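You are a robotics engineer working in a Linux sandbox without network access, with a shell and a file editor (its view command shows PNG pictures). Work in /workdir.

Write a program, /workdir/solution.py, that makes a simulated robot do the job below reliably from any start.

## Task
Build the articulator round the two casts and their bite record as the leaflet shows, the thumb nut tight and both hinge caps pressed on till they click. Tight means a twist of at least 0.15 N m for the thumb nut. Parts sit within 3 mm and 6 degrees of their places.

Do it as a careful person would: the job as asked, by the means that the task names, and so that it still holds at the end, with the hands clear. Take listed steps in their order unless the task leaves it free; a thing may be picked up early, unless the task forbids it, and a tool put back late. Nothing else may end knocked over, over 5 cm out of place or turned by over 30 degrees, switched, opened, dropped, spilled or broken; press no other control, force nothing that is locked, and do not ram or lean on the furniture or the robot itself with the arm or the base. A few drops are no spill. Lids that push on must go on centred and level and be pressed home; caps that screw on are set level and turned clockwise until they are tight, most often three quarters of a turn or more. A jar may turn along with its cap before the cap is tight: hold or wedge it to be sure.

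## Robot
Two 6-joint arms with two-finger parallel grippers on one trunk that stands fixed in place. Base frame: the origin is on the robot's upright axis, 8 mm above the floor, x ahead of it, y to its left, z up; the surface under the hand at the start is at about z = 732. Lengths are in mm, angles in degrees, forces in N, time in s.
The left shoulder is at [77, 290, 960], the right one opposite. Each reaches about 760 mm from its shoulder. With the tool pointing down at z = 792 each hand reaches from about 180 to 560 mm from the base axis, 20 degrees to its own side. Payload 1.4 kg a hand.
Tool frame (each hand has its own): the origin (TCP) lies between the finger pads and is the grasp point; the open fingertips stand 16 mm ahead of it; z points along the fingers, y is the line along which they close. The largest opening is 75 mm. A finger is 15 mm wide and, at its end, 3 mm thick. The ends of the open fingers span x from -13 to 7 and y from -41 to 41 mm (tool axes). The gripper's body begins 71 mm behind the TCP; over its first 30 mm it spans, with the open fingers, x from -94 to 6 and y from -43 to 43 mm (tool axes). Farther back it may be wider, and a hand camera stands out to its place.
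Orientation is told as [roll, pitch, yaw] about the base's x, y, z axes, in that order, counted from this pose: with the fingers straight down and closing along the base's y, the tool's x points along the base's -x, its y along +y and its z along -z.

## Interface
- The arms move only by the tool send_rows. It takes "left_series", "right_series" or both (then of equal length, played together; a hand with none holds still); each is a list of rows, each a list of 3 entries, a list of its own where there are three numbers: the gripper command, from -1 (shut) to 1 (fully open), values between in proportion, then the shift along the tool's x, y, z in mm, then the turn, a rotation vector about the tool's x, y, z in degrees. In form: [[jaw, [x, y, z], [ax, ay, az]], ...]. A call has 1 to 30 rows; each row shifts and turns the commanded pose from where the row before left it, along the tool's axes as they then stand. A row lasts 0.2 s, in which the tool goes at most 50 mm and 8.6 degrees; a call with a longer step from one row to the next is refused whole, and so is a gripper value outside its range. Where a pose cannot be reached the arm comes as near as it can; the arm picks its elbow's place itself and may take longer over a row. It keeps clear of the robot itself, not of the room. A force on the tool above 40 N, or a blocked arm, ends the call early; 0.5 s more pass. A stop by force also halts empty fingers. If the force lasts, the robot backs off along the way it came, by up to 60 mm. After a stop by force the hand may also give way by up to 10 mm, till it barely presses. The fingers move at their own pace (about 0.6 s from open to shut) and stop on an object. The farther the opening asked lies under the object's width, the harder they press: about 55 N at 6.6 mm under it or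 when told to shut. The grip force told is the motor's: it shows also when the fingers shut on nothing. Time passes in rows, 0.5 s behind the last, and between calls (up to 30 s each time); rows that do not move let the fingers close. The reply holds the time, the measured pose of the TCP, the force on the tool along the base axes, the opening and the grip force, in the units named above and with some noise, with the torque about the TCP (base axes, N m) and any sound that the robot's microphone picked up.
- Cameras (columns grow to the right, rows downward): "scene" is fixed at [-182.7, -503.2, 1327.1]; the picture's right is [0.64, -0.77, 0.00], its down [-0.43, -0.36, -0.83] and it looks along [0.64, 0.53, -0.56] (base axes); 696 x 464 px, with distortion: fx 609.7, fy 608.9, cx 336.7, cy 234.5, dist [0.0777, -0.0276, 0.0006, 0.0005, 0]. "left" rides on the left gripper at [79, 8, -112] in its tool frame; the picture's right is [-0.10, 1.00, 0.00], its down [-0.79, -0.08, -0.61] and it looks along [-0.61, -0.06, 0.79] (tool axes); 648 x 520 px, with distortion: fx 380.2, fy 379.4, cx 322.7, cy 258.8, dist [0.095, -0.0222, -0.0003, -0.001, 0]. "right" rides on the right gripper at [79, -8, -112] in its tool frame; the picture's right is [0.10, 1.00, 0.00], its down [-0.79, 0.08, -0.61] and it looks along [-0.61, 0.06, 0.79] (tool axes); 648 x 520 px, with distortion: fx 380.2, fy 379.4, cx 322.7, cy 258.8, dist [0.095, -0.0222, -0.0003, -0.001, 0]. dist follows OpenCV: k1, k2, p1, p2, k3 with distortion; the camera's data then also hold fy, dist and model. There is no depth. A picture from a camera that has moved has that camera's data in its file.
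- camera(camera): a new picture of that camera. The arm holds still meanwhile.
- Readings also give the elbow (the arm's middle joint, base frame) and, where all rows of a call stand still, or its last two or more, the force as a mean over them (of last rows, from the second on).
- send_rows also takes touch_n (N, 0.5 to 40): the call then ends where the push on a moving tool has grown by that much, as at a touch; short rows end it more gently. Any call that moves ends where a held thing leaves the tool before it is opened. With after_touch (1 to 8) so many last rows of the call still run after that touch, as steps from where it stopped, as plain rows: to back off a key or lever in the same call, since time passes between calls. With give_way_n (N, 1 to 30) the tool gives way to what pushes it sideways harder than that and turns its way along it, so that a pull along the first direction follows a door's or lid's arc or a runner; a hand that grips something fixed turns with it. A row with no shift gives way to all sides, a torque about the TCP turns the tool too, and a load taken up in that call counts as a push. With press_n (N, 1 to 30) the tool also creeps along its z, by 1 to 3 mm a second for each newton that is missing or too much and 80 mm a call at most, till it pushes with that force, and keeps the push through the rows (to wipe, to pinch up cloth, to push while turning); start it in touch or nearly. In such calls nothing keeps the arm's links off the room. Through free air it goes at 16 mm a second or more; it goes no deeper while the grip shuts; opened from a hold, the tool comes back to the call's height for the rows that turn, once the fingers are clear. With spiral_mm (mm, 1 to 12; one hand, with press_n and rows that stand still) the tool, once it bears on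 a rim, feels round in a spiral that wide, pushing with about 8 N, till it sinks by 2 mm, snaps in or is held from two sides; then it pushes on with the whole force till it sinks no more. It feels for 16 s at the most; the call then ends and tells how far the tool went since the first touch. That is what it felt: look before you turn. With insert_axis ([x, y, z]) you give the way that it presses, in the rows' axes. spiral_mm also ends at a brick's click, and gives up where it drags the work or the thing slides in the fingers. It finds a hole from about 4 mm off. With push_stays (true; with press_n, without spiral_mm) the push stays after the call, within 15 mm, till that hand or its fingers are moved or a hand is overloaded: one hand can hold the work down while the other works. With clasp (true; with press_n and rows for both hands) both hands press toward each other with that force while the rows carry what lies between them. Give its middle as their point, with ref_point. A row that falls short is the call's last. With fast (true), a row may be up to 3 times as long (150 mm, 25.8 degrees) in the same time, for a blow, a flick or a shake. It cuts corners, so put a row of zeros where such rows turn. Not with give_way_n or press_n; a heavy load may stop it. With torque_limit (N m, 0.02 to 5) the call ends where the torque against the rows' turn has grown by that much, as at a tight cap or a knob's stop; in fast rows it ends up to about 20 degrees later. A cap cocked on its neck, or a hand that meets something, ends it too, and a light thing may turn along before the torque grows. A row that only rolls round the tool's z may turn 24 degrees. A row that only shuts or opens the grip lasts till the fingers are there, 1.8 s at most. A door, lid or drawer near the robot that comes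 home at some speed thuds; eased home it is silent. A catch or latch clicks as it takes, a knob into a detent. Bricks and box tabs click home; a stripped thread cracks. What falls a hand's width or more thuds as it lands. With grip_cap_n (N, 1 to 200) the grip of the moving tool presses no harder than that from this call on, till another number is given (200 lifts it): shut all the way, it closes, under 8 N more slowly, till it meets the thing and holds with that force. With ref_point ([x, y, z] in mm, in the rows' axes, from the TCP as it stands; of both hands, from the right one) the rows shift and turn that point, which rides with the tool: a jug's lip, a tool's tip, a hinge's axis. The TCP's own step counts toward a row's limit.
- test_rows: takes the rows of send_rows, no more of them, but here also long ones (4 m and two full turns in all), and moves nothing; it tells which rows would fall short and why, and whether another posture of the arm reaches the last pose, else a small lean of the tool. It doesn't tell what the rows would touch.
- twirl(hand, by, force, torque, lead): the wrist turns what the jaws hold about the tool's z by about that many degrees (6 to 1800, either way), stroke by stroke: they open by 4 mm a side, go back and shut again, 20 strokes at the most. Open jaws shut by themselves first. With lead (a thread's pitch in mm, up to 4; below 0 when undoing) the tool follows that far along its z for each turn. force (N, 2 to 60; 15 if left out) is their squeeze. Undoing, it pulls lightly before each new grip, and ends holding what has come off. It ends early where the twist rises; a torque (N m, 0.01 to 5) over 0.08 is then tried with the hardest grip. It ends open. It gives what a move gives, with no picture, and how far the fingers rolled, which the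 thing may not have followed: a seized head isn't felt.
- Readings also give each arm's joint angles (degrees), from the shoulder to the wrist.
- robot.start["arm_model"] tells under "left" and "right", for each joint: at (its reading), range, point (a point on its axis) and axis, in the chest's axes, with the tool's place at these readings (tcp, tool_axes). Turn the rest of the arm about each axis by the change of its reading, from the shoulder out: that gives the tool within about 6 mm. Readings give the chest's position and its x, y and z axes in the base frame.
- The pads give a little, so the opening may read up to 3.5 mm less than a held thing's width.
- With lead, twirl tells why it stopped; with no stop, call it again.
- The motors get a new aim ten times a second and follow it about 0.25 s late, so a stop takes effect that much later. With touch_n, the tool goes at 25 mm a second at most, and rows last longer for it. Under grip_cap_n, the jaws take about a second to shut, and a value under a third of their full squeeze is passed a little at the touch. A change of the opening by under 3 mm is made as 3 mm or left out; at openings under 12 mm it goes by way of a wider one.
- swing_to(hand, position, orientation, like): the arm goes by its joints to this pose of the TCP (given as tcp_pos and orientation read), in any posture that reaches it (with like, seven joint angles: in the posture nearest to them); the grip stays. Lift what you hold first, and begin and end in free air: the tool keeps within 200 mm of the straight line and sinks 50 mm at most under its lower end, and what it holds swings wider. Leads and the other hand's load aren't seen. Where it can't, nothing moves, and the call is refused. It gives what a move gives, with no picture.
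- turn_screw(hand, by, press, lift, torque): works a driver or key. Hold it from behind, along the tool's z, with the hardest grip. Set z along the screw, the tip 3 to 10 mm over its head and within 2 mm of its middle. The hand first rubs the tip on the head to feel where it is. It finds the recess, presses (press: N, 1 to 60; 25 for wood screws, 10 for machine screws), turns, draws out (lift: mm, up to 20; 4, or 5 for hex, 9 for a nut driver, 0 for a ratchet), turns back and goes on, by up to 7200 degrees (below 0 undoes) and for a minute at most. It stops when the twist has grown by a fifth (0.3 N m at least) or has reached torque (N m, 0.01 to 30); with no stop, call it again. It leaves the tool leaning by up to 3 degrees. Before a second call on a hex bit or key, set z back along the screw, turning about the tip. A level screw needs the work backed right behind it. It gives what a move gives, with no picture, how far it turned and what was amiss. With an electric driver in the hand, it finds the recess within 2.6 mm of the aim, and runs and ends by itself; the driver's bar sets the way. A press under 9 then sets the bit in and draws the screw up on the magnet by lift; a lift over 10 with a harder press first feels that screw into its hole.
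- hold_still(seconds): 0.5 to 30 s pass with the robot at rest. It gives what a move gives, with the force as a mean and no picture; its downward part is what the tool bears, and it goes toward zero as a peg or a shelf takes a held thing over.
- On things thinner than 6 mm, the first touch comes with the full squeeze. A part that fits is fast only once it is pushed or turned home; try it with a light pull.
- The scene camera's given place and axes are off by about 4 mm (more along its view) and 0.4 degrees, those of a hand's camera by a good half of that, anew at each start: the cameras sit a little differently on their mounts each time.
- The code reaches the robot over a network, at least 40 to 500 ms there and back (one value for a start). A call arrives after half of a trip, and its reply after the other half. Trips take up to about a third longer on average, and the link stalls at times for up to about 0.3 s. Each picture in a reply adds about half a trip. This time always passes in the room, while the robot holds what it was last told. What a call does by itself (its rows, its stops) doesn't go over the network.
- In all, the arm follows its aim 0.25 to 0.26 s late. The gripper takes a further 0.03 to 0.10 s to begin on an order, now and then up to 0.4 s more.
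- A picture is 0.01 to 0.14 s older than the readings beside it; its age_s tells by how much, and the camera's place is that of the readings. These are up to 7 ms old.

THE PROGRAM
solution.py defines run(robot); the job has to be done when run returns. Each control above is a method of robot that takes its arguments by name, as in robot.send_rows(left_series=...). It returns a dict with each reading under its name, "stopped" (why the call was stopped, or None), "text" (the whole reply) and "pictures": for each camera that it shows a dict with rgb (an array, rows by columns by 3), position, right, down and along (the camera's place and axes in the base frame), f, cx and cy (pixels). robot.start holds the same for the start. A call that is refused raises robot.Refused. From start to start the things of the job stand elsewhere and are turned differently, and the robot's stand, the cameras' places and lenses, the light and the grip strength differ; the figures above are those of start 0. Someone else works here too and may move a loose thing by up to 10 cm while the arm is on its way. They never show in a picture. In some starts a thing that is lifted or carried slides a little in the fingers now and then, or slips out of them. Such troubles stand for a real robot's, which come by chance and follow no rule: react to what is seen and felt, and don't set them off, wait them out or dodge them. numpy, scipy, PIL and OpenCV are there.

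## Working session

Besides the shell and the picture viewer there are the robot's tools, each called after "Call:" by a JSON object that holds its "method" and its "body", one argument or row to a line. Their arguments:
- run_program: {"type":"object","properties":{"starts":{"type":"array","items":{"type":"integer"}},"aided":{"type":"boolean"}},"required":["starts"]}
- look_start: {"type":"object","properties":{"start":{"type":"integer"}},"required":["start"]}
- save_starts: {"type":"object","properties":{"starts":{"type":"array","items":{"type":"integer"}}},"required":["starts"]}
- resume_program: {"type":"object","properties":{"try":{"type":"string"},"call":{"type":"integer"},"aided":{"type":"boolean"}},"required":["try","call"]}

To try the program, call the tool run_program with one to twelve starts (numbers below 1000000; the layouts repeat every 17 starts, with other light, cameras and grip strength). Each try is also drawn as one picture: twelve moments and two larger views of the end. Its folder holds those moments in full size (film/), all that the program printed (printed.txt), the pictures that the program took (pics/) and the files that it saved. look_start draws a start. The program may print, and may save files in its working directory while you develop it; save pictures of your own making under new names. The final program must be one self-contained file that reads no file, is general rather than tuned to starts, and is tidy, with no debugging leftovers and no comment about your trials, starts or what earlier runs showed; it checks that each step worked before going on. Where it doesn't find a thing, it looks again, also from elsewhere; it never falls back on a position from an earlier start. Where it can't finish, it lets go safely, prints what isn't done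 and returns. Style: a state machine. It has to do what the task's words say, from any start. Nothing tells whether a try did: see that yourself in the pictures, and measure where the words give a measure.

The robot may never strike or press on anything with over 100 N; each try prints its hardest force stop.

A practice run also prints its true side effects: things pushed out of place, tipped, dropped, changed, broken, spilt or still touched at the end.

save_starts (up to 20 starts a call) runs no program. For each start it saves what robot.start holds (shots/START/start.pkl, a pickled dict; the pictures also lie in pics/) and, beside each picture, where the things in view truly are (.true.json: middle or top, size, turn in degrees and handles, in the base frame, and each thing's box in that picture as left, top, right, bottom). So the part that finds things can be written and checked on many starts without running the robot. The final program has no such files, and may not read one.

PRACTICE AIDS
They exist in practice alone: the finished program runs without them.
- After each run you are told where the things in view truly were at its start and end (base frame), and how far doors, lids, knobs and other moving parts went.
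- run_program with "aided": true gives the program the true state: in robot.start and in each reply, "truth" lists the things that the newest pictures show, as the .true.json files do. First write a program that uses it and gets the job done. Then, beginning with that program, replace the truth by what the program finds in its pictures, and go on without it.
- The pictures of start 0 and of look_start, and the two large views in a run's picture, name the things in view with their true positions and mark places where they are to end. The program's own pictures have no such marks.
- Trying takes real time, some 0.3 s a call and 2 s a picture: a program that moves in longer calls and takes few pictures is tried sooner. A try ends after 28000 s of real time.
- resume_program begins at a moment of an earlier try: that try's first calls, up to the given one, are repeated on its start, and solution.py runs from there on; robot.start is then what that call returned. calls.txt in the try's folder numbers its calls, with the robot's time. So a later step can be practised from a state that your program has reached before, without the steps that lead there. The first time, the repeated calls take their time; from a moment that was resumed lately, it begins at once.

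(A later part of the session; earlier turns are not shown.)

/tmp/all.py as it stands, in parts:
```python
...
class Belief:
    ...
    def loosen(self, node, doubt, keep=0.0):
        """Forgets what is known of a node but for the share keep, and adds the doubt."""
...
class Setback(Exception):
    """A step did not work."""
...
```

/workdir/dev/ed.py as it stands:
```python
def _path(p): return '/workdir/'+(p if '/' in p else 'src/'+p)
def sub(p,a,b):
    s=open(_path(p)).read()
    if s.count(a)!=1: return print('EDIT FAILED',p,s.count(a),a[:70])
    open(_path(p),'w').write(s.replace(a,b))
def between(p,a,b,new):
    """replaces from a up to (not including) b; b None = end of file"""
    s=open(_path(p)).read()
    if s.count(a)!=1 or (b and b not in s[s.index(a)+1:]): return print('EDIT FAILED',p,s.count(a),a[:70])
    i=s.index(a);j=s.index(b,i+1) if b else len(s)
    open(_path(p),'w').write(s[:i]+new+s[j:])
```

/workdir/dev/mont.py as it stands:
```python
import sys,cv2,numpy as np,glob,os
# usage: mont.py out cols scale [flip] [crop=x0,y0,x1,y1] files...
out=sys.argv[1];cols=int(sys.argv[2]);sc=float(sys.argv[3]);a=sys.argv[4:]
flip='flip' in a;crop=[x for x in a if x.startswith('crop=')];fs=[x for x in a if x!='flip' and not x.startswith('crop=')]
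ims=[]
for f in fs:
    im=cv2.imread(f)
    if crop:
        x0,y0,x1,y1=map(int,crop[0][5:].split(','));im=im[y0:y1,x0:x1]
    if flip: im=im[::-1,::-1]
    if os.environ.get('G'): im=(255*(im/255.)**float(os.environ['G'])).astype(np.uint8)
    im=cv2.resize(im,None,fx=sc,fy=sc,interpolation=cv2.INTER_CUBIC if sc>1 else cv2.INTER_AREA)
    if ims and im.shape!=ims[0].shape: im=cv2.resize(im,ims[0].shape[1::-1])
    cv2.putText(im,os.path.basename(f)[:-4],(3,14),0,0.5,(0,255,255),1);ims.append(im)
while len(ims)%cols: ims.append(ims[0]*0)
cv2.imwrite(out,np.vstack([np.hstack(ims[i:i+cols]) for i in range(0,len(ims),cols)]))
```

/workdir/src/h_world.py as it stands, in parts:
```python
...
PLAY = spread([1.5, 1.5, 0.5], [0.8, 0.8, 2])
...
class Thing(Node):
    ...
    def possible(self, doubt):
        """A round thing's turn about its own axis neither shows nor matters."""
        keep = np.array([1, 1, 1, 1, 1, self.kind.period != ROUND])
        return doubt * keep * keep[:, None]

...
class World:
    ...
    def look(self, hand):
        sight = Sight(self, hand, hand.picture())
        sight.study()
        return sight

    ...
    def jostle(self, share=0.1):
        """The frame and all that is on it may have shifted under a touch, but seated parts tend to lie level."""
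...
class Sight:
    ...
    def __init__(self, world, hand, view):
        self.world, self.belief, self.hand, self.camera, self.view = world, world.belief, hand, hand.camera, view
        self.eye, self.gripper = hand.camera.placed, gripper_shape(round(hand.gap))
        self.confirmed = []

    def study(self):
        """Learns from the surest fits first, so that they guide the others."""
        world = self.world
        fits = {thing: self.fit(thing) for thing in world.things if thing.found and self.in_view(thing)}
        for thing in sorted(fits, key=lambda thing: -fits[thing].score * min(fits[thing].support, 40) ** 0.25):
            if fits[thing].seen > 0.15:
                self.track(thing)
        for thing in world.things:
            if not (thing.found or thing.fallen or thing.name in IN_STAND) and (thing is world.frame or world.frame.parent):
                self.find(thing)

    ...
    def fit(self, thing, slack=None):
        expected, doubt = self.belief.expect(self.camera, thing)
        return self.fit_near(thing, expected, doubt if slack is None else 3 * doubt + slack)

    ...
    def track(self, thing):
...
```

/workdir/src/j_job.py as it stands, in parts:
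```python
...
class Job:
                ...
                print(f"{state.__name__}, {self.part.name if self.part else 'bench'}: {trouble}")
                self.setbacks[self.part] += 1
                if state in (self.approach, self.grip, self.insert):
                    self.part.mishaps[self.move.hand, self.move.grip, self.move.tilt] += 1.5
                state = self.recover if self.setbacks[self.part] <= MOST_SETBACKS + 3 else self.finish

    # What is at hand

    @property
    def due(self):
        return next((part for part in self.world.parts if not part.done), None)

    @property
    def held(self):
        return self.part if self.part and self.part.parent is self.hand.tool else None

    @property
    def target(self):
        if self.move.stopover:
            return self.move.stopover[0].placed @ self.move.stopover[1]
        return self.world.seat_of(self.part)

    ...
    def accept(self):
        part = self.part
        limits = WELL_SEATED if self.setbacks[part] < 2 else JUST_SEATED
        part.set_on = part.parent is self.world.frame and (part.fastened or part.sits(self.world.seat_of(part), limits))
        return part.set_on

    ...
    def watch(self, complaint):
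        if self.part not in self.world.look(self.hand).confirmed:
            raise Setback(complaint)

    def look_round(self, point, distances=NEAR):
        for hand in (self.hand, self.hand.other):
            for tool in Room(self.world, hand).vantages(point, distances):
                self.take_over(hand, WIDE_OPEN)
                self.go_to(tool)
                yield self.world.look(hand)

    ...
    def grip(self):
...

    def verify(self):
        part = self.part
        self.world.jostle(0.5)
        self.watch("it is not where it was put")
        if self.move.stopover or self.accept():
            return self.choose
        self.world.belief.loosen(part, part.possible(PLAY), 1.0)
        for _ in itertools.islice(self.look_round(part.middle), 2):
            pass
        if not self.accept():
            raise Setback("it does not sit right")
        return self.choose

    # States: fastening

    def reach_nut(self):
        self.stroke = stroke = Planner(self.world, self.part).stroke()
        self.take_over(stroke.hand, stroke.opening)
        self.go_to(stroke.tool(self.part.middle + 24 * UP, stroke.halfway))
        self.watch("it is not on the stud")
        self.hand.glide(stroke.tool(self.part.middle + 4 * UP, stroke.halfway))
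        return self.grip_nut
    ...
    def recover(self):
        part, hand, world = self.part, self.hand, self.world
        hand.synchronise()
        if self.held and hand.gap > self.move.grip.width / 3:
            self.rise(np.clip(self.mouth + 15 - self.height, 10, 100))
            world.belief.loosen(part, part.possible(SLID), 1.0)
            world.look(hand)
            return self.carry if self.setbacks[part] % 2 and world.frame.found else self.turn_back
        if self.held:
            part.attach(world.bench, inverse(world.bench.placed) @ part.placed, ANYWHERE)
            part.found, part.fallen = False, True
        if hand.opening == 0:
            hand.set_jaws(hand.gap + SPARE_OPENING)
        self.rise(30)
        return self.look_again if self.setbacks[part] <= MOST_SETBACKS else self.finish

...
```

```bash
cd /workdir && python3 dev/truth.py end runs/026_start1 runs/026_start2 runs/026_start13 2>&1 | cut -c1-250 | tail -20; grep -n -E "^(MAKE_ROOM|DRAW|GRIP right cap|APPROACH right cap|PLAN right cap)|touch |now " runs/026_start16/log.txt | cut -c1-160 | head -30; grep -A8 -m1 "^GRIP right cap" runs/026_start16/log.txt | cut -c1-220
```

```text
026_start1 tab 0,0,0 | pla 0,0,0 y-1 | low 0,-1,0 y-1 | rec -1,0,0 y-2 | upp 0,0,0 | Rpos 0,0,0 | Lpos 0,0,0 | arm -1,0,0 y1 | nut 0,0,0 | Lcap -1,0,0 | Rcap 0,0,0 | pin 0,0,-1
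026_start2 tab 0,1,0 | pla 0,1,0 y-1 | low 0,1,0 y-2 | rec -2,0,0 y-2 | upp -1,1,0 y-1 | Lpos 0,1,0 | Rpos 0,0,0 y-1 | arm -1,1,0 | nut -1,1,0 | Lcap 0,1,0 | Rcap 0,0,0 | pin 0,1,-1
026_start13 tab 0,0,0 | pla 0,0,0 y-1 | low 0,0,0 y-2 | rec -2,-1,0 y-2 | upp 0,0,0 y-1 | Rpos 0,0,0 | Lpos 0,0,0 y1 | arm 0,1,0 | nut 0,0,0 | Lcap 0,0,0 | Rcap 0,0,0 | pin 0,0,-1 t2
1504:PLAN right cap #849 t=1561 cpu=174
1505:MAKE_ROOM right cap #849 t=1561 cpu=175
1575:PLAN right cap #894 t=1649 cpu=180
1576:MAKE_ROOM right cap #894 t=1649 cpu=180
1577:    touch right cost 6.0 lean 55 [-20.   -34.64   0.  ]
1578:DRAW right cap #894 t=1649 cpu=182
1595:    now True [ 731.4  -173.1   737.42] tilt 0
1598:PLAN right cap #910 t=1684 cpu=182
1600:APPROACH right cap #910 t=1684 cpu=182
1607:GRIP right cap #915 t=1695 cpu=183
1623:PLAN right cap #924 t=1711 cpu=183
1625:APPROACH right cap #924 t=1711 cpu=183
1631:GRIP right cap #928 t=1719 cpu=184
1649:PLAN right cap #940 t=1740 cpu=184
1651:APPROACH right cap #940 t=1740 cpu=185
1657:GRIP right cap #944 t=1749 cpu=185
1674:PLAN right cap #954 t=1767 cpu=185
1676:APPROACH right cap #954 t=1767 cpu=186
1682:GRIP right cap #958 t=1776 cpu=186
1702:PLAN right cap #971 t=1802 cpu=186
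1704:APPROACH right cap #971 t=1802 cpu=187
1719:PLAN right cap #980 t=1819 cpu=187
1721:APPROACH right cap #980 t=1819 cpu=188
1727:GRIP right cap #984 t=1828 cpu=188
1742:PLAN right cap #993 t=1843 cpu=189
1744:APPROACH right cap #993 t=1843 cpu=189
1750:GRIP right cap #997 t=1852 cpu=189
1766:PLAN right cap #1007 t=1869 cpu=190
1768:APPROACH right cap #1007 t=1869 cpu=191
1774:GRIP right cap #1011 t=1878 cpu=191
GRIP right cap #915 t=1695 cpu=183
    creep #916 [ 1.8  4.3  0.3 -0.  -0.5  0.4] -> [ 1.1 -1.  -2.2 -0.1 -0.1 -0.1] dq [ 0.44  0.04 -0.47  0.05  0.08  0.02] F [2.1 0.1 0.8]
    creep #917 [ 1.1 -1.  -2.2 -0.1 -0.1 -0.1] -> [ 0.9 -0.2  2.9  0.2 -0.2  0.1] dq [-0.02  0.76 -0.48 -0.23  0.39  0.02] F [1.8 0.3 0.1]
    follow #918 r 4 [ 724. -173.  753.] q [10. 82. 32. 16. 83. -6.] err [-0.08  0.28 -0.6   0.28 -0.39 -0.03] load [ 0.2  -0.03 -0.57  0.03  0.22  0.01] fr [0.27 1.83 0.82 0.61 0.87 0.62]
  look #919 p197 r 0.1s ssta 97/40
  SETBACK Setback('it is not between the fingers')
RECOVER right cap #919 t=1701 cpu=183
    follow #920 r 6 [ 726. -172.  787.] q [11. 78. 32. 19. 84. -6.] err [ 0.12 -0.54  0.62 -0.89  0.16  0.04] load [ 0.2   0.27 -0.57  0.52  0.22  0.01] fr [0.27 1.75 0.82 0.74 0.87 0.62]
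LOOK_AGAIN right cap #920 t=1704 cpu=183
```

```bash
cd /workdir && sed -n 1578,1606p runs/026_start16/log.txt | cut -c1-200; sed -n 1615,1624p runs/026_start16/log.txt | cut -c1-200; cd runs/026_start16; ls v09[01]*.jpg; python3 ../../dev/mont.py /tmp/m.png 3 0.55 v0909.jpg v0915.jpg v0919.jpg
```

```text
DRAW right cap #894 t=1649 cpu=182
    jaws #895 (42.0,) 41.80 0.0 F [ 1.7  1.3 -0.7]
    follow #896 r 7 [ 399. -103.  824.] q [12. 48. 86. 58. 56. 67.] err [ 0.4   0.05  0.08  0.39 -0.35  0.03] load [ 0.1  -0.36  0.01 -0.2  -0.35  0.36] fr [0.28 1.4  0.98 0.6  0.91 0.53]
    follow #897 r 14 [ 682. -166.  842.] q [ 8. 54. 77. -8. 85. 56.] err [-0.12 -0.76  0.49 -0.15 -0.49  0.13] load [ 0.17  0.06 -0.25 -0.11 -0.07  0.29] fr [0.26 1.52 1.06 0.58 0.96 0.55]
    follow #898 r 10 [ 744. -157.  782.] q [ 9. 78. 43.  2. 86. 57.] err [-0.05 -0.59  0.4  -0.62  0.08  0.2 ] load [ 0.19  0.39 -0.47  0.23 -0.07  0.29] fr [0.27 1.61 1.12 0.67 0.96 0.55]
  look #899 p194 r 0.1s ssta 98/20, rcap 98/100
      surprise right cap [-2.27  0.48 -3.49 -0.13  0.11  0.33]
    jaws #900 (0, 30) 0.00 0.1 F [-0.7 -0.3  0.4]
    creep #901 [ -4.5   1.1 -21.4  -0.5   0.8   0.4] -> [ 2.3 -1.5  1.5 -0.9 -0.9 -0.5] dq [-0.06  2.3  -0.43 -0.31 -1.28  0.02] F [-1.7 -0.5  0.6]
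    creep #902 [ 2.3 -1.5  1.5 -0.9 -0.9 -0.5] -> [ 0.3 -0.1  0.4 -0.6 -0.4 -0.1] dq [ 0.   -0.04  0.03 -0.49  0.71 -0.02] F [-2.9 -0.4  1. ]
    creep #903 [ 0.3 -0.1 -3.6 -0.6 -0.4 -0.1] -> [ 0.2 -0.2 -0.5 -0.7 -0.2 -0.1] dq [ 0.    0.46  0.01 -0.6  -0.06  0.  ] F [-3.8 -0.7  0.3]
    creep #904 [ 0.2 -0.2 -3.  -0.7 -0.2 -0.1] -> [-1.  -0.4 -1.9 -0.7  0.2 -0.1] dq [ 0.    0.38 -0.24 -0.65 -0.03  0.05] F [-6.5 -1.2  1.6]
    follow #906 r 17 [ 719. -179.  754.] q [ 6. 74. 59. -9. 81. 55.] err [ 0.5   0.55 -0.21 -1.12 -1.37  0.39] load [ 0.19  0.3  -0.47 -0.09  0.11  0.29] fr [0.27 1.58 1.12 0.76 0.91 0.55]
    follow #908 r 4 [ 719. -178.  767.] q [ 6. 72. 60. -8. 81. 55.] err [ 0.08  0.88  0.1  -0.67 -0.09 -0.  ] load [ 0.19 -0.19 -0.51  0.28  0.11  0.29] fr [0.27 1.71 1.11 0.86 0.91 0.55]
    jaws #909 (42.0,) 41.80 0.1 F [ 2.   0.5 -1. ]
  look #910 p195 r 0.1s ssta 98/28, rcap 96/54
      surprise right cap [ 4.06  1.23 -1.74 -0.2   0.36  0.19]
    now True [ 731.4  -173.1   737.42] tilt 0
CHOOSE right cap #910 t=1684 cpu=182
LOOK_AHEAD right cap #910 t=1684 cpu=182
PLAN right cap #910 t=1684 cpu=182
    right cap right Grip(width=27, level=7.5, low=3.5, x=0.0, yaw=0.0, cost=0.0) tilt 49 cost 7.8 
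APPROACH right cap #910 t=1684 cpu=182
    jaws #911 (43.0,) 41.80 0.0 F [ 1.3  0.2 -0.8]
    follow #912 r 5 [ 722. -175.  834.] q [ 6. 64. 60. -2. 81. 56.] err [ 0.05  0.24 -0.44  0.16 -0.12  0.03] load [ 0.19 -0.32 -0.51  0.19  0.11  0.29] fr [0.27 1.75 1.11 0.83 0.91 0.55]
    follow #913 r 12 [ 729. -177.  835.] q [10. 76. 26. 27. 84. -6.] err [-0.06  0.1  -2.47  0.89  0.05  0.51] load [ 0.22 -0.37  0.04 -0.3   0.08  0.01] fr [0.28 1.73 0.96 0.7  0.91 0.62]
    follow #914 r 3 [ 721. -178.  774.] q [10. 79. 34. 19. 84. -6.] err [-0.02 -0.65  1.92 -0.88 -0.05  0.12] load [ 0.22 -0.02 -0.51  0.18  0.08  0.01] fr [0.28 1.83 0.81 0.57 0.91 0.62]
  look #915 p196 r 0.2s ssta 98/35, rcap 99/45
      surprise right cap [-2.    1.86 -2.09 -0.09  0.2   0.28]
LOOK_AGAIN right cap #920 t=1704 cpu=183
    jaws #921 (75.0,) 74.90 0.1 F [ 1.7  0.3 -1.1]
    follow #922 r 3 [ 724. -172.  817.] q [11. 75. 31. 23. 84. -6.] err [ 0.   -0.69  2.17 -1.2   0.01  0.01] load [ 0.2   0.65 -1.12  1.07  0.22  0.01] fr [0.27 1.64 0.97 0.89 0.87 0.62]
    follow #923 r 8 [ 588. -138.  891.] q [ 21.  53.  49.  51. 106.  28.] err [ 0.08  0.08  0.33  0.63  0.   -0.31] load [ 0.15  0.6  -1.3   0.72  0.22  0.18] fr [0.26 1.65 0.93 0.8  0.87 0.67]
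  look #924 p198 r 0.1s llea 79/26, ssta 97/86, rcap 99/100
      surprise right cap [-2.36 -1.65 -0.88 -0.27  0.27  0.05]
CHOOSE right cap #924 t=1711 cpu=183
LOOK_AHEAD right cap #924 t=1711 cpu=183
PLAN right cap #924 t=1711 cpu=183
    right cap right Grip(width=27, level=7.5, low=3.5, x=0.0, yaw=0.0, cost=0.0) tilt 49 cost 10.0 
v0910.jpg
v0915.jpg
v0919.jpg[ WARN:0@0.008] global loadsave.cpp:275 findDecoder imread_('v0909.jpg'): can't open/read file: check file path/integrity
Traceback (most recent call last):
  File "/workdir/runs/026_start16/../../dev/mont.py", line 12, in <module>
    im=cv2.resize(im,None,fx=sc,fy=sc,interpolation=cv2.INTER_CUBIC if sc>1 else cv2.INTER_AREA)
cv2.error: OpenCV(4.12.0) /io/opencv/modules/imgproc/src/resize.cpp:4208: error: (-215:Assertion failed) !ssize.empty() in function 'resize'
```

View /tmp/m.png

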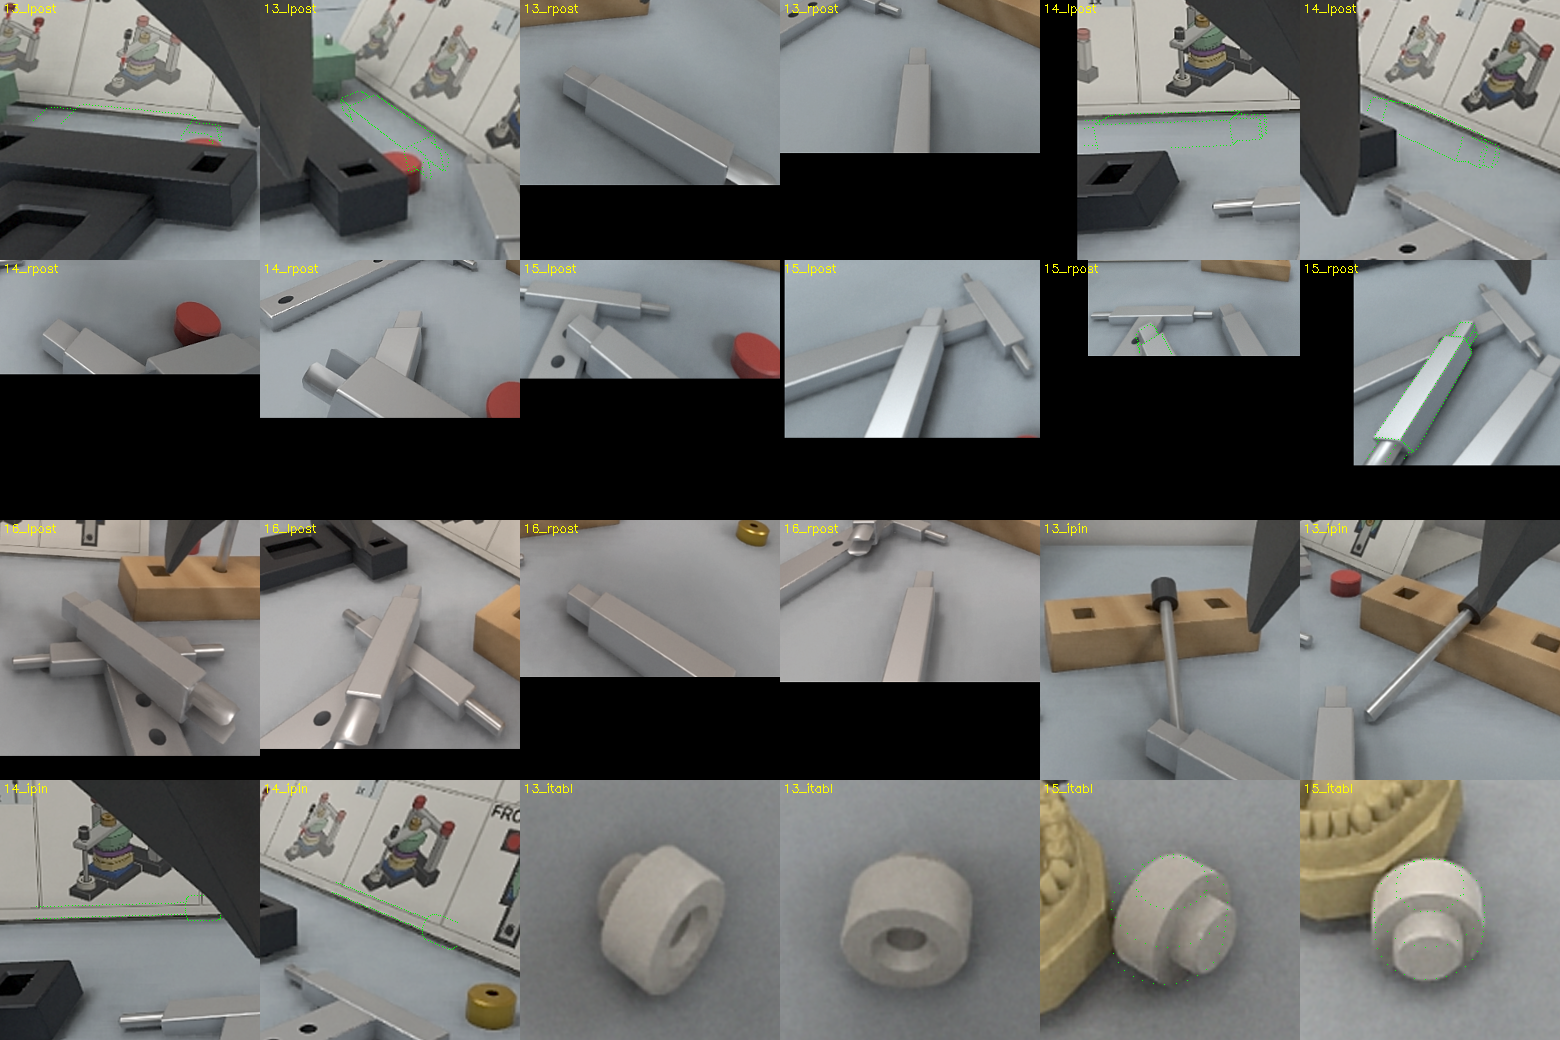

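```bash
cd /workdir/runs/026_start16; python3 ../../dev/mont.py /tmp/m2.png 3 0.5 v0910.jpg v0915.jpg v0919.jpg
```

```text
(no output)
```

View /tmp/m2.png

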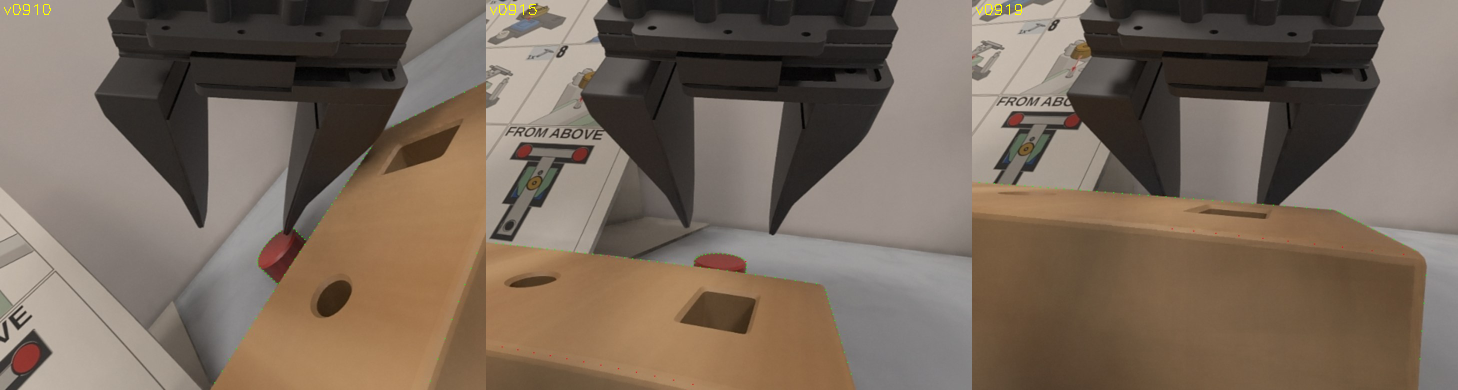

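```bash
cd /workdir && cat > /tmp/e.py <<'EOF'
from ed import *
J='j_job.py';P='i_planner.py';W='h_world.py'
sub(J,'''        if self.part not in self.world.look(self.hand).confirmed:
            raise Setback(complaint)''','''        """Complains unless the part shows where it should be, or something stands in front of it."""
        sight = self.world.look(self.hand)
        if self.part not in sight.confirmed + sight.screened or self.emptied:
            raise Setback(complaint)''')
sub(J,'''    @property
    def target(self):''','''    @property
    def emptied(self):
        return self.held and self.hand.gap < self.move.grip.width / 3

    @property
    def target(self):''')
sub(J,'if self.held and hand.gap > self.move.grip.width / 3:','if self.held and not self.emptied:')
between(J,'    def verify(self):','    # States: fastening','''    def verify(self):
        part = self.part
        self.world.jostle(0.5)
        if part in self.world.look(self.hand).confirmed and (self.move.stopover or self.accept()):
            return self.choose
        self.world.belief.loosen(part, part.possible(PLAY), 1.0)
        if not sum(part in sight.confirmed for sight in itertools.islice(self.look_round(part.middle), 2)):
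            raise Setback("it is not where it was put")
        if not (self.move.stopover or self.accept()):
            raise Setback("it does not sit right")
        return self.choose

''')
sub(W,'self.confirmed = []','self.confirmed, self.screened = [], []')
sub(W,'''            if fits[thing].seen > 0.15:
                self.track(thing)
''','''            if fits[thing].seen > 0.15:
                self.track(thing)
        self.screened = [thing for thing, fit in fits.items() if fit.seen < 0.25]
''')
EOF
dev/py /tmp/e.py; grep -B22 -A3 "does not sit right" runs/026_start2/log.txt | cut -c1-200 | grep -v follow; grep -B22 -A3 "does not sit right" runs/026_start16/log.txt | cut -c1-200 | grep -v follow
```

```text
      to target [ 2.28 -1.67  1.2  -0.64 -0.89 -0.13]
    creep #213 [-2.2  2.2  0.   0.  -0.   0.1] -> [-2.1  2.  -0.2  0.1  0.1  0.1] dq [-0.   -0.2   0.34 -0.26  0.05  0.01] F [ 3.1 -1.6 -0.4] push 0.0 h 1.36
  look #214 p55 l 0.8s ffra 96/47, llea 80/37, ssta 98/20, mpla 96/49, lcas 98/65, brec 92/57, ucas 72/100
      surprise frame [-0.05  0.13  0.03  0.02  0.    0.01]
      surprise upper cast [-0.01 -0.    0.   -0.    0.01 -0.01]
      to target [ 2.24 -1.65  1.25 -0.75 -1.01 -0.14]
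RELEASE upper cast #214 t=390 cpu=38
    jaws #215 (74.0,) 73.60 0.1 F [ 2.9 -1.9 -0.5]
VERIFY upper cast #216 t=395 cpu=38
  look #217 p56 l 0.5s ffra 93/37, llea 94/51, ssta 98/26, brec 81/33, ucas 84/100, lpos 90/25
      surprise frame [ 0.18 -0.05  0.28 -0.01 -0.05  0.12]
      surprise upper cast [-0.06  0.4  -0.3   0.83  0.68  0.36]
    jaws #218 (75.0,) 73.60 0.0 F [ 0.4 -0.9 -0.9]
  look #220 p57 l 1.1s ffra 97/27, llea 86/42, ssta 97/70, itab 94/50, mpla 96/38, lcas 97/62, brec 92/51, ucas 70/100, lpos 85/82, rpos 90/52, aarm 75/98, tnut 91/96, lcap 99/100, rcap 99/54, ipin 95
      surprise frame [ 2.12  1.35  2.01  0.03 -0.27 -0.01]
      surprise upper cast [ 1.75  1.32  2.04  0.01 -0.25  0.5 ]
  look #222 p58 l 0.7s ffra 96/49, llea 89/59, ssta 99/79, mpla 97/41, lcas 98/72, brec 91/58, ucas 83/100, lpos 88/82, rpos 82/81, aarm 77/75, lcap 99/100, ipin 96/85
      surprise frame [ 0.73 -0.49  1.97 -0.21 -0.15  0.19]
      surprise upper cast [ 0.55 -0.21  2.01 -0.22 -0.11  0.17]
  SETBACK Setback('it does not sit right')
RECOVER upper cast #222 t=406 cpu=40
LOOK_AGAIN upper cast #223 t=409 cpu=40
      to target [ 2.95 -1.03  0.31 -0.06 -0.56 -0.15]
    creep #201 [-1.1  0.2  0.7  0.  -0.   0.1] -> [-1.1  0.2  0.5  0.   0.   0.1] dq [-0.01 -0.06  0.05 -0.   -0.06  0.01] F [ 2.  -0.9 -0.4] push 0.0 h 0.50
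  look #202 p53 l 1.4s ffra 93/45, llea 93/35, ssta 97/27, mpla 93/38, lcas 96/63, brec 87/55, ucas 70/98, lpos 83/32, rcap 98/75
      surprise frame [ 0.08 -0.    0.16 -0.01 -0.01  0.01]
      surprise upper cast [-0.   -0.01  0.   -0.02  0.01 -0.02]
      to target [ 2.92 -1.03  0.33 -0.08 -0.56 -0.18]
RELEASE upper cast #202 t=383 cpu=40
    jaws #203 (74.0,) 73.70 0.1 F [ 2.4 -1.1 -0.8]
VERIFY upper cast #204 t=389 cpu=40
  look #205 p54 l 0.6s ffra 93/37, llea 92/51, ssta 97/31, brec 77/22, ucas 84/96, lpos 84/52, rcap 98/75
      surprise frame [ 0.09 -0.14  0.22 -0.02 -0.03  0.08]
      surprise upper cast [-0.44 -0.11  0.61 -0.15  0.43 -0.02]
    jaws #206 (75.0,) 73.70 0.0 F [-2.2 -0.3 -1.3]
  look #208 p55 l 1.3s ffra 88/28, llea 81/50, ssta 97/69, itab 98/28, mpla 92/40, lcas 96/62, brec 94/51, ucas 67/100, lpos 84/86, rpos 64/51, aarm 63/100, tnut 96/69, lcap 99/100, rcap 99/63, ipin 9
      surprise frame [ 0.35 -0.07  0.54 -0.03 -0.01 -0.02]
      surprise upper cast [ 0.46 -0.19  0.34  0.19 -0.11  0.17]
  look #210 p56 l 0.8s ffra 90/50, llea 83/65, ssta 97/64, mpla 90/35, lcas 93/70, brec 89/60, ucas 81/100, lpos 91/90, rpos 87/54, aarm 60/62, rcap 98/38, ipin 96/85
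      surprise frame [ 0.18 -1.24  0.82 -0.17 -0.05  0.02]
      surprise upper cast [ 0.07 -0.95  0.98 -0.18  0.04 -0.01]
  SETBACK Setback('it does not sit right')
RECOVER upper cast #210 t=400 cpu=43
LOOK_AGAIN upper cast #211 t=404 cpu=43
```

```bash
cd /workdir && grep -B9 -A1 "passed its limit" runs/026_start1/log.txt | cut -c1-400 | head -12; grep -h -B3 "'heard': 'sn" runs/026_start{2,13}/log.txt | cut -c1-150; grep -h -A1 "'heard': 'sn" runs/02[56]_start*/log.txt | grep "press #" | cut -c1-150
```

```text
      surprise right cap [ 0.32 -0.94  0.28 -0.02  0.27 -0.23]
    jaws #824 (0, 30) 0.00 0.1 F [-2.8 -2.5 -1.7]
    creep #825 [  2.4  -3.3 -13.4   0.1   0.   -0.3] -> [ 1.1 -0.6  1.   0.1 -0.4  0. ] dq [-0.41  0.64  2.07 -2.44 -0.26  0.05] F [0.1 0.5 0.4]
    creep #826 [ 1.1 -0.6  1.   0.1 -0.4  0. ] -> [ 0.1  0.8  1.   0.5 -0.1  0.3] dq [ 0.02 -0.03 -0.05 -0.01  0.7  -0.04] F [ 0.4  1.1 -0.1]
    creep #827 [ 0.1  0.8  1.   0.5 -0.1  0.3] -> [ 0.5 -0.1  0.8  0.2 -0.2  0.1] dq [-0.02 -0.01 -0.02  0.05 -0.49  0.04] F [1.5 0.8 0.8]
    creep #828 [ 0.5 -0.1 -3.2  0.2 -0.2  0.1] -> [-1.6 -1.4  0.  -0.2  0.4  0.1] dq [ 0.02  0.07  0.98 -1.72  0.1  -0.01] F [2.6 1.6 2. ]
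    creep #829 [-1.6 -1.4 -2.5 -0.2  0.4  0.1] -> [-1.5 -1.3 -2.2 -0.1  0.3  0.1] dq [0.01 0.01 0.03 0.   0.   0.  ] F [0.5 0.3 1.4]
    press #830 moved [-1.  -0.7 -1.6 -0.2  0.3 -0. ] lag6 -0.08 F [0.8 0.  6.5] T [ 0.01 -0.02  0.01] 0.00
    press #831 moved [-1.4 -1.1 -1.9 -0.2  0.3 -0. ] lag6 -0.13 F [ 1.6  1.3 10.3] T [ 0.    0.01 -0.02] 0.00
   #832 send_rows {'stopped': 'stopped in row 2 (right hand): the force on the tool passed its limit at 40 N (the readings are from after the stop); the commanded pose is now the measured one', 'heard': 'snap', 'stops so far': '1, the hardest at 40 N', 'stopped in row 2 (right hand)': 'the force on the tool passed its limit at 40 N (the readings are from after the stop); the commanded pose is now 
  SETBACK Setback('stopped: stopped in row 2 (right hand): the force on the tool passed its limit at 40 N (the readings are from after the stop); the commanded pose is now the measured one')
RECOVER right cap #832 t=1477 cpu=150
    press #772 moved [-0.3  0.2 -1.6  0.1  0.2 -0. ] lag6 -0.03 F [ 1.9 -1.3  5.6] T [ 0.02  0.04 -0.01] 0.00
    press #773 moved [-1.4  0.6 -1.9  0.2  0.4 -0. ] lag6 -0.02 F [-0.9  1.1  7.5] T [ 0.   -0.05 -0.02] 0.00
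    press #774 moved [-1.4  0.4 -1.5  0.2  0.4 -0. ] lag6 -0.02 F [ 0.6 -1.  11.6] T [0.03 0.08 0.02] 0.00
   #775 send_rows {'heard': 'snap'}
--
    creep #835 [ 1.   0.4 -2.7 -0.  -0.5 -0.1] -> [-0.3 -0.2 -2.1 -0.2 -0.1 -0.1] dq [ 0.04 -0.22  0.44 -0.74  0.09  0.02] F [1.1 0.4 3.9]
    press #836 moved [-1.3 -0.7 -0.5 -0.2  0.3  0. ] lag6 0.01 F [-0.7 -0.8  6.1] T [-0.01  0.    0.05] 0.00
    press #837 moved [-1.  -0.5 -1.3 -0.1  0.3  0. ] lag6 -0.00 F [-1.3 -0.2  6.5] T [ 0.01 -0.02  0.01] 0.00
   #838 send_rows {'heard': 'snap'}
--
    press #735 moved [-2.6  0.8 -2.   0.2  0.6 -0. ] lag6 -0.07 F [ 0.2 -0.7  3.2] T [ 0.01 -0.03  0.03] 0.00
    press #736 moved [-0.5  0.4 -0.9  0.1  0.2  0. ] lag6 -0.03 F [-0.6 -0.7  7.7] T [-0.03 -0.04  0.03] 0.00
    press #737 moved [-0.5  0.3 -1.5  0.1  0.2  0. ] lag6 -0.13 F [ 0.7 -0.4 10.7] T [0.03 0.01 0.02] 0.00
   #738 send_rows {'heard': 'snap'}
--
    creep #791 [ 1.  -1.2 -1.8  0.4 -0.4  0.2] -> [-1.7 -1.9 -1.7  0.   0.4 -0.1] dq [ 0.31 -0.03  0.22 -0.76  0.81 -0.  ] F [ 0.6 -0.2  1. ]
    press #792 moved [-0.6  0.3 -1.   0.1  0.1 -0. ] lag6 -0.01 F [ 1.  -0.5  6.5] T [ 0.   -0.01  0.04] 0.00
    press #793 moved [-0.3  0.6 -0.8  0.2  0.1  0. ] lag6 -0.04 F [ 0.8 -0.3 10.9] T [-0.05 -0.01 -0.02] 0.00
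   #794 send_rows {'heard': 'snap'}
    press #675 moved [ 0.   0.  -2.1  0.   0.  -0. ] lag6 -0.26 F [ 0.7 -1.2 16.1] T [ 0.01  0.07 -0.02] 0.00
    press #734 moved [-0.9  0.4 -2.   0.1  0.2 -0. ] lag6 -0.16 F [ 0.6 -0.9 17.8] T [0.   0.03 0.02] 0.00
    press #719 moved [-1.3  0.8 -1.8  0.3  0.4  0. ] lag6 -0.09 F [-1.3  0.1 16.3] T [-0.04 -0.05  0.  ] 0.00
    press #734 moved [ 0.3  0.2 -1.6  0.2  0.2  0. ] lag6 -0.08 F [-1.9  0.9 14.8] T [ 0.    0.03 -0.02] 0.00
    press #784 moved [-0.3  0.1 -3.5  0.1 -0.2  0. ] lag6 -0.26 F [ 1.7  1.1 16.2] T [-0.02  0.02  0.01] 0.00
    press #714 moved [ 0.1 -0.  -2.1  0.   0.   0. ] lag6 -0.14 F [ 1.1 -0.4 18.5] T [ 0.01  0.07 -0.01] 0.00
    press #776 moved [ 0.1 -0.5 -1.7 -0.   0.1 -0.1] lag6 0.02 F [ 0.1  1.2 19.1] T [-0.02 -0.03 -0.01] 0.50
    press #736 moved [-0.5 -0.  -2.8  0.1  0.3 -0. ] lag6 -0.03 F [-1.1  0.1 15.8] T [0.   0.04 0.04] 1.10
    press #868 moved [-0.7 -0.1 -2.7  0.   0.3 -0.1] lag6 -0.07 F [-2.2  0.2 15.6] T [-0.04 -0.09  0.02] 0.00
    press #934 moved [-1.7 -0.6 -3.6 -0.2  0.6  0. ] lag6 -0.08 F [ 0.1  0.8 12.9] T [ 0.02 -0.06  0.  ] 0.00
    press #725 moved [-1.4  0.4 -1.7  0.1  0.4 -0. ] lag6 -0.02 F [ 0.2  0.1 17.9] T [-0.01 -0.1   0.  ] 0.00
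    press #764 moved [-0.9  0.2 -1.4  0.   0.2 -0. ] lag6 0.20 F [-1.4  0.6 11.2] T [-0.01 -0.01 -0.01] 0.00
    press #738 moved [-0.6  0.2 -1.2  0.   0.1 -0. ] lag6 -0.14 F [-0.6 -0.1 16.4] T [ 0.01 -0.02  0.  ] 0.00
    press #794 moved [-0.6  1.3 -2.3  0.1  0.2  0.1] lag6 -0.08 F [ 1.8 -1.3 14.5] T [ 0.01 -0.01  0.01] 0.00
    press #775 moved [-0.5 -0.1 -2.3  0.   0.2 -0. ] lag6 -0.08 F [ 1.9 -1.1 16.6] T [0.09 0.07 0.  ] 0.00
    press #838 moved [-1.4 -0.7 -2.1 -0.2  0.3  0. ] lag6 0.02 F [ 0.8 -0.1 11.8] T [-0.02  0.04 -0.01] 0.00
```

```bash
cd /workdir && for s in 2 16; do echo == $s; awk '/^INSERT upper cast/{p=1} /^CHOOSE upper cast/{if(p&&n++>0)exit} p' runs/026_start$s/log.txt | grep -E "^[A-Z]|to target|creep|seat error" | grep -vE "^(PLAN|LOOK_A|APPROACH|CARRY|RECOVER)" | sed -E 's/dq \[[^]]*\]//' | cut -c1-150 | head -48; done
```

```text
== 2
INSERT upper cast #189 t=351 cpu=32
      to target [-1.51  0.23  5.3  -0.08  0.12 -0.11]
    creep #192 [ 2.3 -1.   1.9 -0.2 -0.5  0.1] -> [ 0.9 -0.8  1.4 -0.2 -0.2  0. ]  F [ 1.8 -1.1 -2.1]
    creep #193 [ 0.9 -0.8  1.4 -0.2 -0.2  0. ] -> [ 0.6 -0.6  1.4 -0.1 -0.1  0. ]  F [-0.9  0.3 -1.3]
    creep #194 [-0.1  0.1 -3.3  0.2  0.2  0. ] -> [-0.9  0.7 -0.9  0.2  0.3  0. ]  F [-3.7  2.5 -0.9] push 0.0 h 3.36
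    creep #195 [-0.9  0.7 -2.5  0.2  0.3  0. ] -> [-0.7  0.6 -1.8  0.1  0.2  0. ]  F [-0.7  1.1 -1.1] push 0.0 h 2.70
    creep #196 [-0.7  0.6 -2.5  0.1  0.2  0. ] -> [ 0.1 -0.   0.2 -0.1 -0.1  0. ]  F [-2.4  2.9  1.7] push 2.5 h 0.05
    creep #197 [ 0.1 -0.  -2.5 -0.1 -0.1  0. ] -> [-0.2  0.2 -2.9 -0.1 -0.   0. ]  F [-2.8  1.7 -0.3] push 0.0 h 0.42
    creep #198 [-0.2  0.2 -2.5 -0.1 -0.   0. ] -> [-0.1  0.2 -2.2 -0.1 -0.1  0. ]  F [-1.8  0.7  2.5] push 2.5 h 0.11
    creep #199 [-0.1  0.2 -2.5 -0.1 -0.1  0. ] -> [ 0.3  0.2 -1.4 -0.1 -0.3  0. ]  F [-2.9  3.2  3.8] push 5.0 h -0.98
    creep #200 [ 0.3  0.2 -2.5 -0.1 -0.3  0. ] -> [-1.9  1.9 -3.7  0.2  0.2  0. ]  F [ 0.1 -0.5 -0.2] push 0.0 h 0.25
    creep #201 [-1.9  1.9 -2.5  0.2  0.2  0. ] -> [-1.9  1.9 -2.6  0.2  0.2  0. ]  F [ 0.2 -1.2  2.8] push 2.5 h 0.36
    creep #202 [-1.9  1.9 -2.5  0.2  0.2  0. ] -> [-1.8  1.7 -1.8  0.2  0.2 -0. ]  F [ 1.2 -2.1  6.9] push 5.0 h -0.31
      to target [ 2.54 -1.7   0.9  -0.25 -0.36 -0.08]
TRUE_UP upper cast #204 t=376 cpu=34
    creep #205 [-2.5  2.3  0.1 -0.   0.   0.1] -> [-2.7  2.3 -1.1  0.2  0.3  0.1]  F [ 2.1 -2.1  1. ] push 0.0 h 2.10
      to target [ 2.26 -1.62  1.24 -0.44 -0.6  -0.11]
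    creep #207 [-2.3  2.2  0.  -0.  -0.   0.1] -> [-2.3  2.2 -0.3  0.1  0.1  0.1]  F [ 2.1 -2.  -0.7] push 0.0 h 1.52
      to target [ 2.25 -1.64  1.21 -0.53 -0.71 -0.12]
    creep #209 [-2.3  2.2  0.  -0.  -0.   0.1] -> [-2.2  2.1 -0.2  0.1  0.1  0.1]  F [ 1.2 -2.7 -1.1] push 0.0 h 1.34
      to target [ 2.26 -1.65  1.22 -0.65 -0.87 -0.13]
    creep #211 [-2.2  2.1  0.  -0.  -0.   0.1] -> [-2.3  2.  -0.  -0.   0.   0.1]  F [ 1.8 -2.6 -0.1] push 0.0 h 1.25
      to target [ 2.28 -1.67  1.2  -0.64 -0.89 -0.13]
    creep #213 [-2.2  2.2  0.   0.  -0.   0.1] -> [-2.1  2.  -0.2  0.1  0.1  0.1]  F [ 3.1 -1.6 -0.4] push 0.0 h 1.36
      to target [ 2.24 -1.65  1.25 -0.75 -1.01 -0.14]
RELEASE upper cast #214 t=390 cpu=38
VERIFY upper cast #216 t=395 cpu=38
CHOOSE upper cast #225 t=413 cpu=42
GRIP upper cast #228 t=421 cpu=44
    creep #229 [-3.  -1.1 -6.4  0.2  0.5  0.2] -> [-0.5  1.2  1.  -0.  -0.2 -0.2]  F [ 1.5 -0.4  0.4]
    creep #230 [-0.5  1.2  1.  -0.  -0.2 -0.2] -> [ 0.6  0.3  3.2 -0.2 -0.5 -0.2]  F [ 3.7 -1.9  0.1]
    creep #233 [ 1.9 -0.1 -4.8 -0.1 -0.3  0.3] -> [ 1.  -0.4 -0.2 -0.5 -0.2  0.2]  F [-0.9 -0.4  0.2]
    creep #234 [ 1.  -0.4 -0.2 -0.5 -0.2  0.2] -> [ 0.2  0.3 -0.4 -0.3 -0.1  0.2]  F [ 0.4 -0.1 -1.3]
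LIFT upper cast #235 t=435 cpu=44
      to target [-0.69  0.65 19.8   0.8   0.81  0.36]
BRING upper cast #237 t=437 cpu=45
      to target [-3.97  0.67 12.99  0.22  0.82 -0.51]
INSERT upper cast #239 t=440 cpu=46
    creep #240 [ 4.6 -1.7 -5.8 -0.6 -1.1  0.5] -> [-0.  -0.9 -1.4 -0.3  0.1  0.3]  F [ 1.8 -1.  -0.2]
      to target [ 0.91  0.56  8.21  0.12 -0.49 -0.32]
    creep #242 [-0.2 -1.2 -1.  -0.4  0.2  0.3] -> [-1.3  1.7 -1.6  0.3  0.3  0.4]  F [ 0.3  0.  -1.8]
    creep #243 [-1.3  1.7 -1.6  0.3  0.3  0.4] -> [ 1.6 -1.2 -1.  -0.3 -0.3  0.4]  F [-0.5  0.9 -2. ]
    creep #244 [ 1.6 -1.2 -1.  -0.3 -0.3  0.4] -> [ 1.8 -1.4  0.7 -0.4 -0.4  0.4]  F [-1.3  1.1 -1.7]
    creep #245 [ 1.8 -1.4  0.7 -0.4 -0.4  0.4] -> [-0.8  0.9 -0.1  0.   0.2  0.4]  F [-0.5 -0.3 -1.5]
    creep #246 [-0.8  0.9 -0.1  0.   0.2  0.4] -> [-0.4  0.5  0.  -0.   0.1  0.4]  F [-1.5  0.8 -1.4]
    creep #247 [-0.4  0.5  0.  -0.   0.1  0.4] -> [ 1.  -0.7  0.3 -0.3 -0.2  0.4]  F [-2.   1.2 -2.7]
    creep #248 [ 0.3 -0.1 -4.4 -0.   0.1  0.4] -> [-1.3  1.5 -4.2  0.3  0.5  0.4]  F [-3.5  3.3 -2. ] push 0.0 h 6.70
    creep #249 [-1.3  1.5 -2.5  0.3  0.5  0.4] -> [ 2.8 -1.1  1.  -0.5 -0.4  0.5]  F [-1.5  1.6  2.1] push 2.5 h 3.21
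== 16
INSERT upper cast #188 t=361 cpu=35
    creep #189 [ 2.7  0.4 -8.  -0.2 -0.8  0.2] -> [ 0.7 -0.6  0.2 -0.3 -0.   0.1]  F [ 1.9 -1.9 -1.2]
      to target [ 0.63  0.04  7.67  0.11 -0.41 -0.11]
    creep #191 [-0.6 -0.1 -5.2 -0.1  0.4  0.1] -> [ 0.3 -0.5 -0.1 -0.3  0.   0.1]  F [-1.7  0.2 -1.8] push 0.0 h 2.64
    creep #192 [ 0.3 -0.5 -2.5 -0.3  0.   0.1] -> [-1.4  0.2 -2.7 -0.1  0.4  0.1]  F [ 1.  -0.9 -0.3] push 0.0 h 2.80
    creep #193 [-1.4  0.2 -2.5 -0.1  0.4  0.1] -> [ 0.9 -0.8  0.3 -0.3 -0.   0.1]  F [-0.7  0.8  2.3] push 2.5 h -0.01
    creep #194 [ 0.9 -0.8 -2.5 -0.3 -0.   0.1] -> [-2.4  0.6 -3.  -0.   0.6  0.1]  F [ 2.3 -0.3  1.6] push 0.0 h 0.47
    creep #195 [-2.4  0.6 -2.5 -0.   0.6  0.1] -> [-1.9  0.4 -2.1 -0.1  0.6  0.1]  F [ 1.6 -0.9  4.8] push 2.5 h 0.05
    creep #196 [-1.9  0.4 -2.5 -0.1  0.6  0.1] -> [-1.6  0.4 -1.8 -0.1  0.5  0.1]  F [ 2.  -1.3  6.3] push 5.0 h -0.61
      to target [ 2.91 -1.    0.24 -0.03 -0.57 -0.11]
TRUE_UP upper cast #198 t=377 cpu=38
    creep #199 [-1.2  0.2  0.8 -0.   0.   0.1] -> [-1.2  0.1  0.6  0.   0.   0.1]  F [ 0.6 -0.2  1.3] push 0.0 h 0.37
      to target [ 2.95 -1.03  0.31 -0.06 -0.56 -0.15]
    creep #201 [-1.1  0.2  0.7  0.  -0.   0.1] -> [-1.1  0.2  0.5  0.   0.   0.1]  F [ 2.  -0.9 -0.4] push 0.0 h 0.50
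      to target [ 2.92 -1.03  0.33 -0.08 -0.56 -0.18]
RELEASE upper cast #202 t=383 cpu=40
VERIFY upper cast #204 t=389 cpu=40
CHOOSE upper cast #213 t=407 cpu=45
GRIP upper cast #216 t=415 cpu=46
    creep #219 [-0.6  2.  -5.3  0.2  0.3  0.3] -> [ 1.2 -0.9  4.7 -0.8 -0.5  0. ]  F [-1.5  0.2 -1.2]
    creep #220 [ 1.2 -0.9  4.7 -0.8 -0.5  0. ] -> [ 1.2 -0.9  4.6 -0.8 -0.5  0. ]  F [ 3.3 -1.6 -0.1]
    creep #221 [ 1.2 -0.9  4.6 -0.8 -0.5  0. ] -> [ 1.2 -0.8  3.7 -0.8 -0.6  0. ]  F [ 1.4 -0.4 -0.4]
    creep #222 [ 1.2 -0.8  3.7 -0.8 -0.6  0. ] -> [-0.  -0.3  0.2 -0.5  0.   0. ]  F [ 4.3 -2.7 -0.3]
LIFT upper cast #223 t=430 cpu=47
      to target [-0.49  0.97 22.84  0.62  0.79 -0.  ]
BRING upper cast #225 t=432 cpu=48
      to target [-2.77  0.45 14.22  0.1   0.82  0.4 ]
INSERT upper cast #227 t=435 cpu=49
      to target [-0.6   1.82  5.34  0.24 -0.1   0.02]
    creep #230 [ 1.8 -2.3  2.1 -0.4 -0.3 -0. ] -> [ 0.1  1.2  1.5  0.4 -0.   0.2]  F [ 2.6 -0.6 -0.7]
    creep #231 [ 0.1  1.2  1.5  0.4 -0.   0.2] -> [-1.4 -0.2 -3.9  0.2  0.7  0. ]  F [-0.2  0.5 -1.8]
    creep #232 [-1.4 -0.2 -3.9  0.2  0.7  0. ] -> [ 0.7 -0.2  0.8 -0.1 -0.4  0.1]  F [-2.5  1.4 -1.9]
    creep #233 [-0.3  0.3 -4.1  0.1  0.   0.1] -> [-2.   1.1 -3.3  0.3  0.3  0.1]  F [ 0.1  0.7 -1.2] push 0.0 h 5.81
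    creep #234 [-2.   1.1 -2.5  0.3  0.3  0.1] -> [ 1.  -0.2  2.8 -0.1 -0.5  0.1]  F [ 0.9 -0.7 -0.7] push 2.5 h 0.51
    creep #235 [ 1.  -0.2 -2.5 -0.1 -0.5  0.1] -> [-1.   0.7 -2.   0.2  0.1  0.1]  F [ 2.  -0.4  0.1] push 0.0 h 0.00
    creep #236 [-1.   0.7 -2.5  0.2  0.1  0.1] -> [-0.7  0.6 -1.9  0.2  0.1  0.1]  F [-0.7  0.3  1.5] push 2.5 h -0.56
    creep #237 [-0.7  0.6 -2.5  0.2  0.1  0.1] -> [-0.4  0.5 -1.9  0.1  0.   0.1]  F [-1.6  0.6  4.2] push 5.0 h -1.20
      to target [ 2.05 -0.76  0.05 -0.19 -0.2  -0.13]
TRUE_UP upper cast #239 t=454 cpu=51
RELEASE upper cast #239 t=454 cpu=51
VERIFY upper cast #241 t=460 cpu=51
    seat error [-0.87  0.29  0.64 -0.15 -0.04 -0.16]
```

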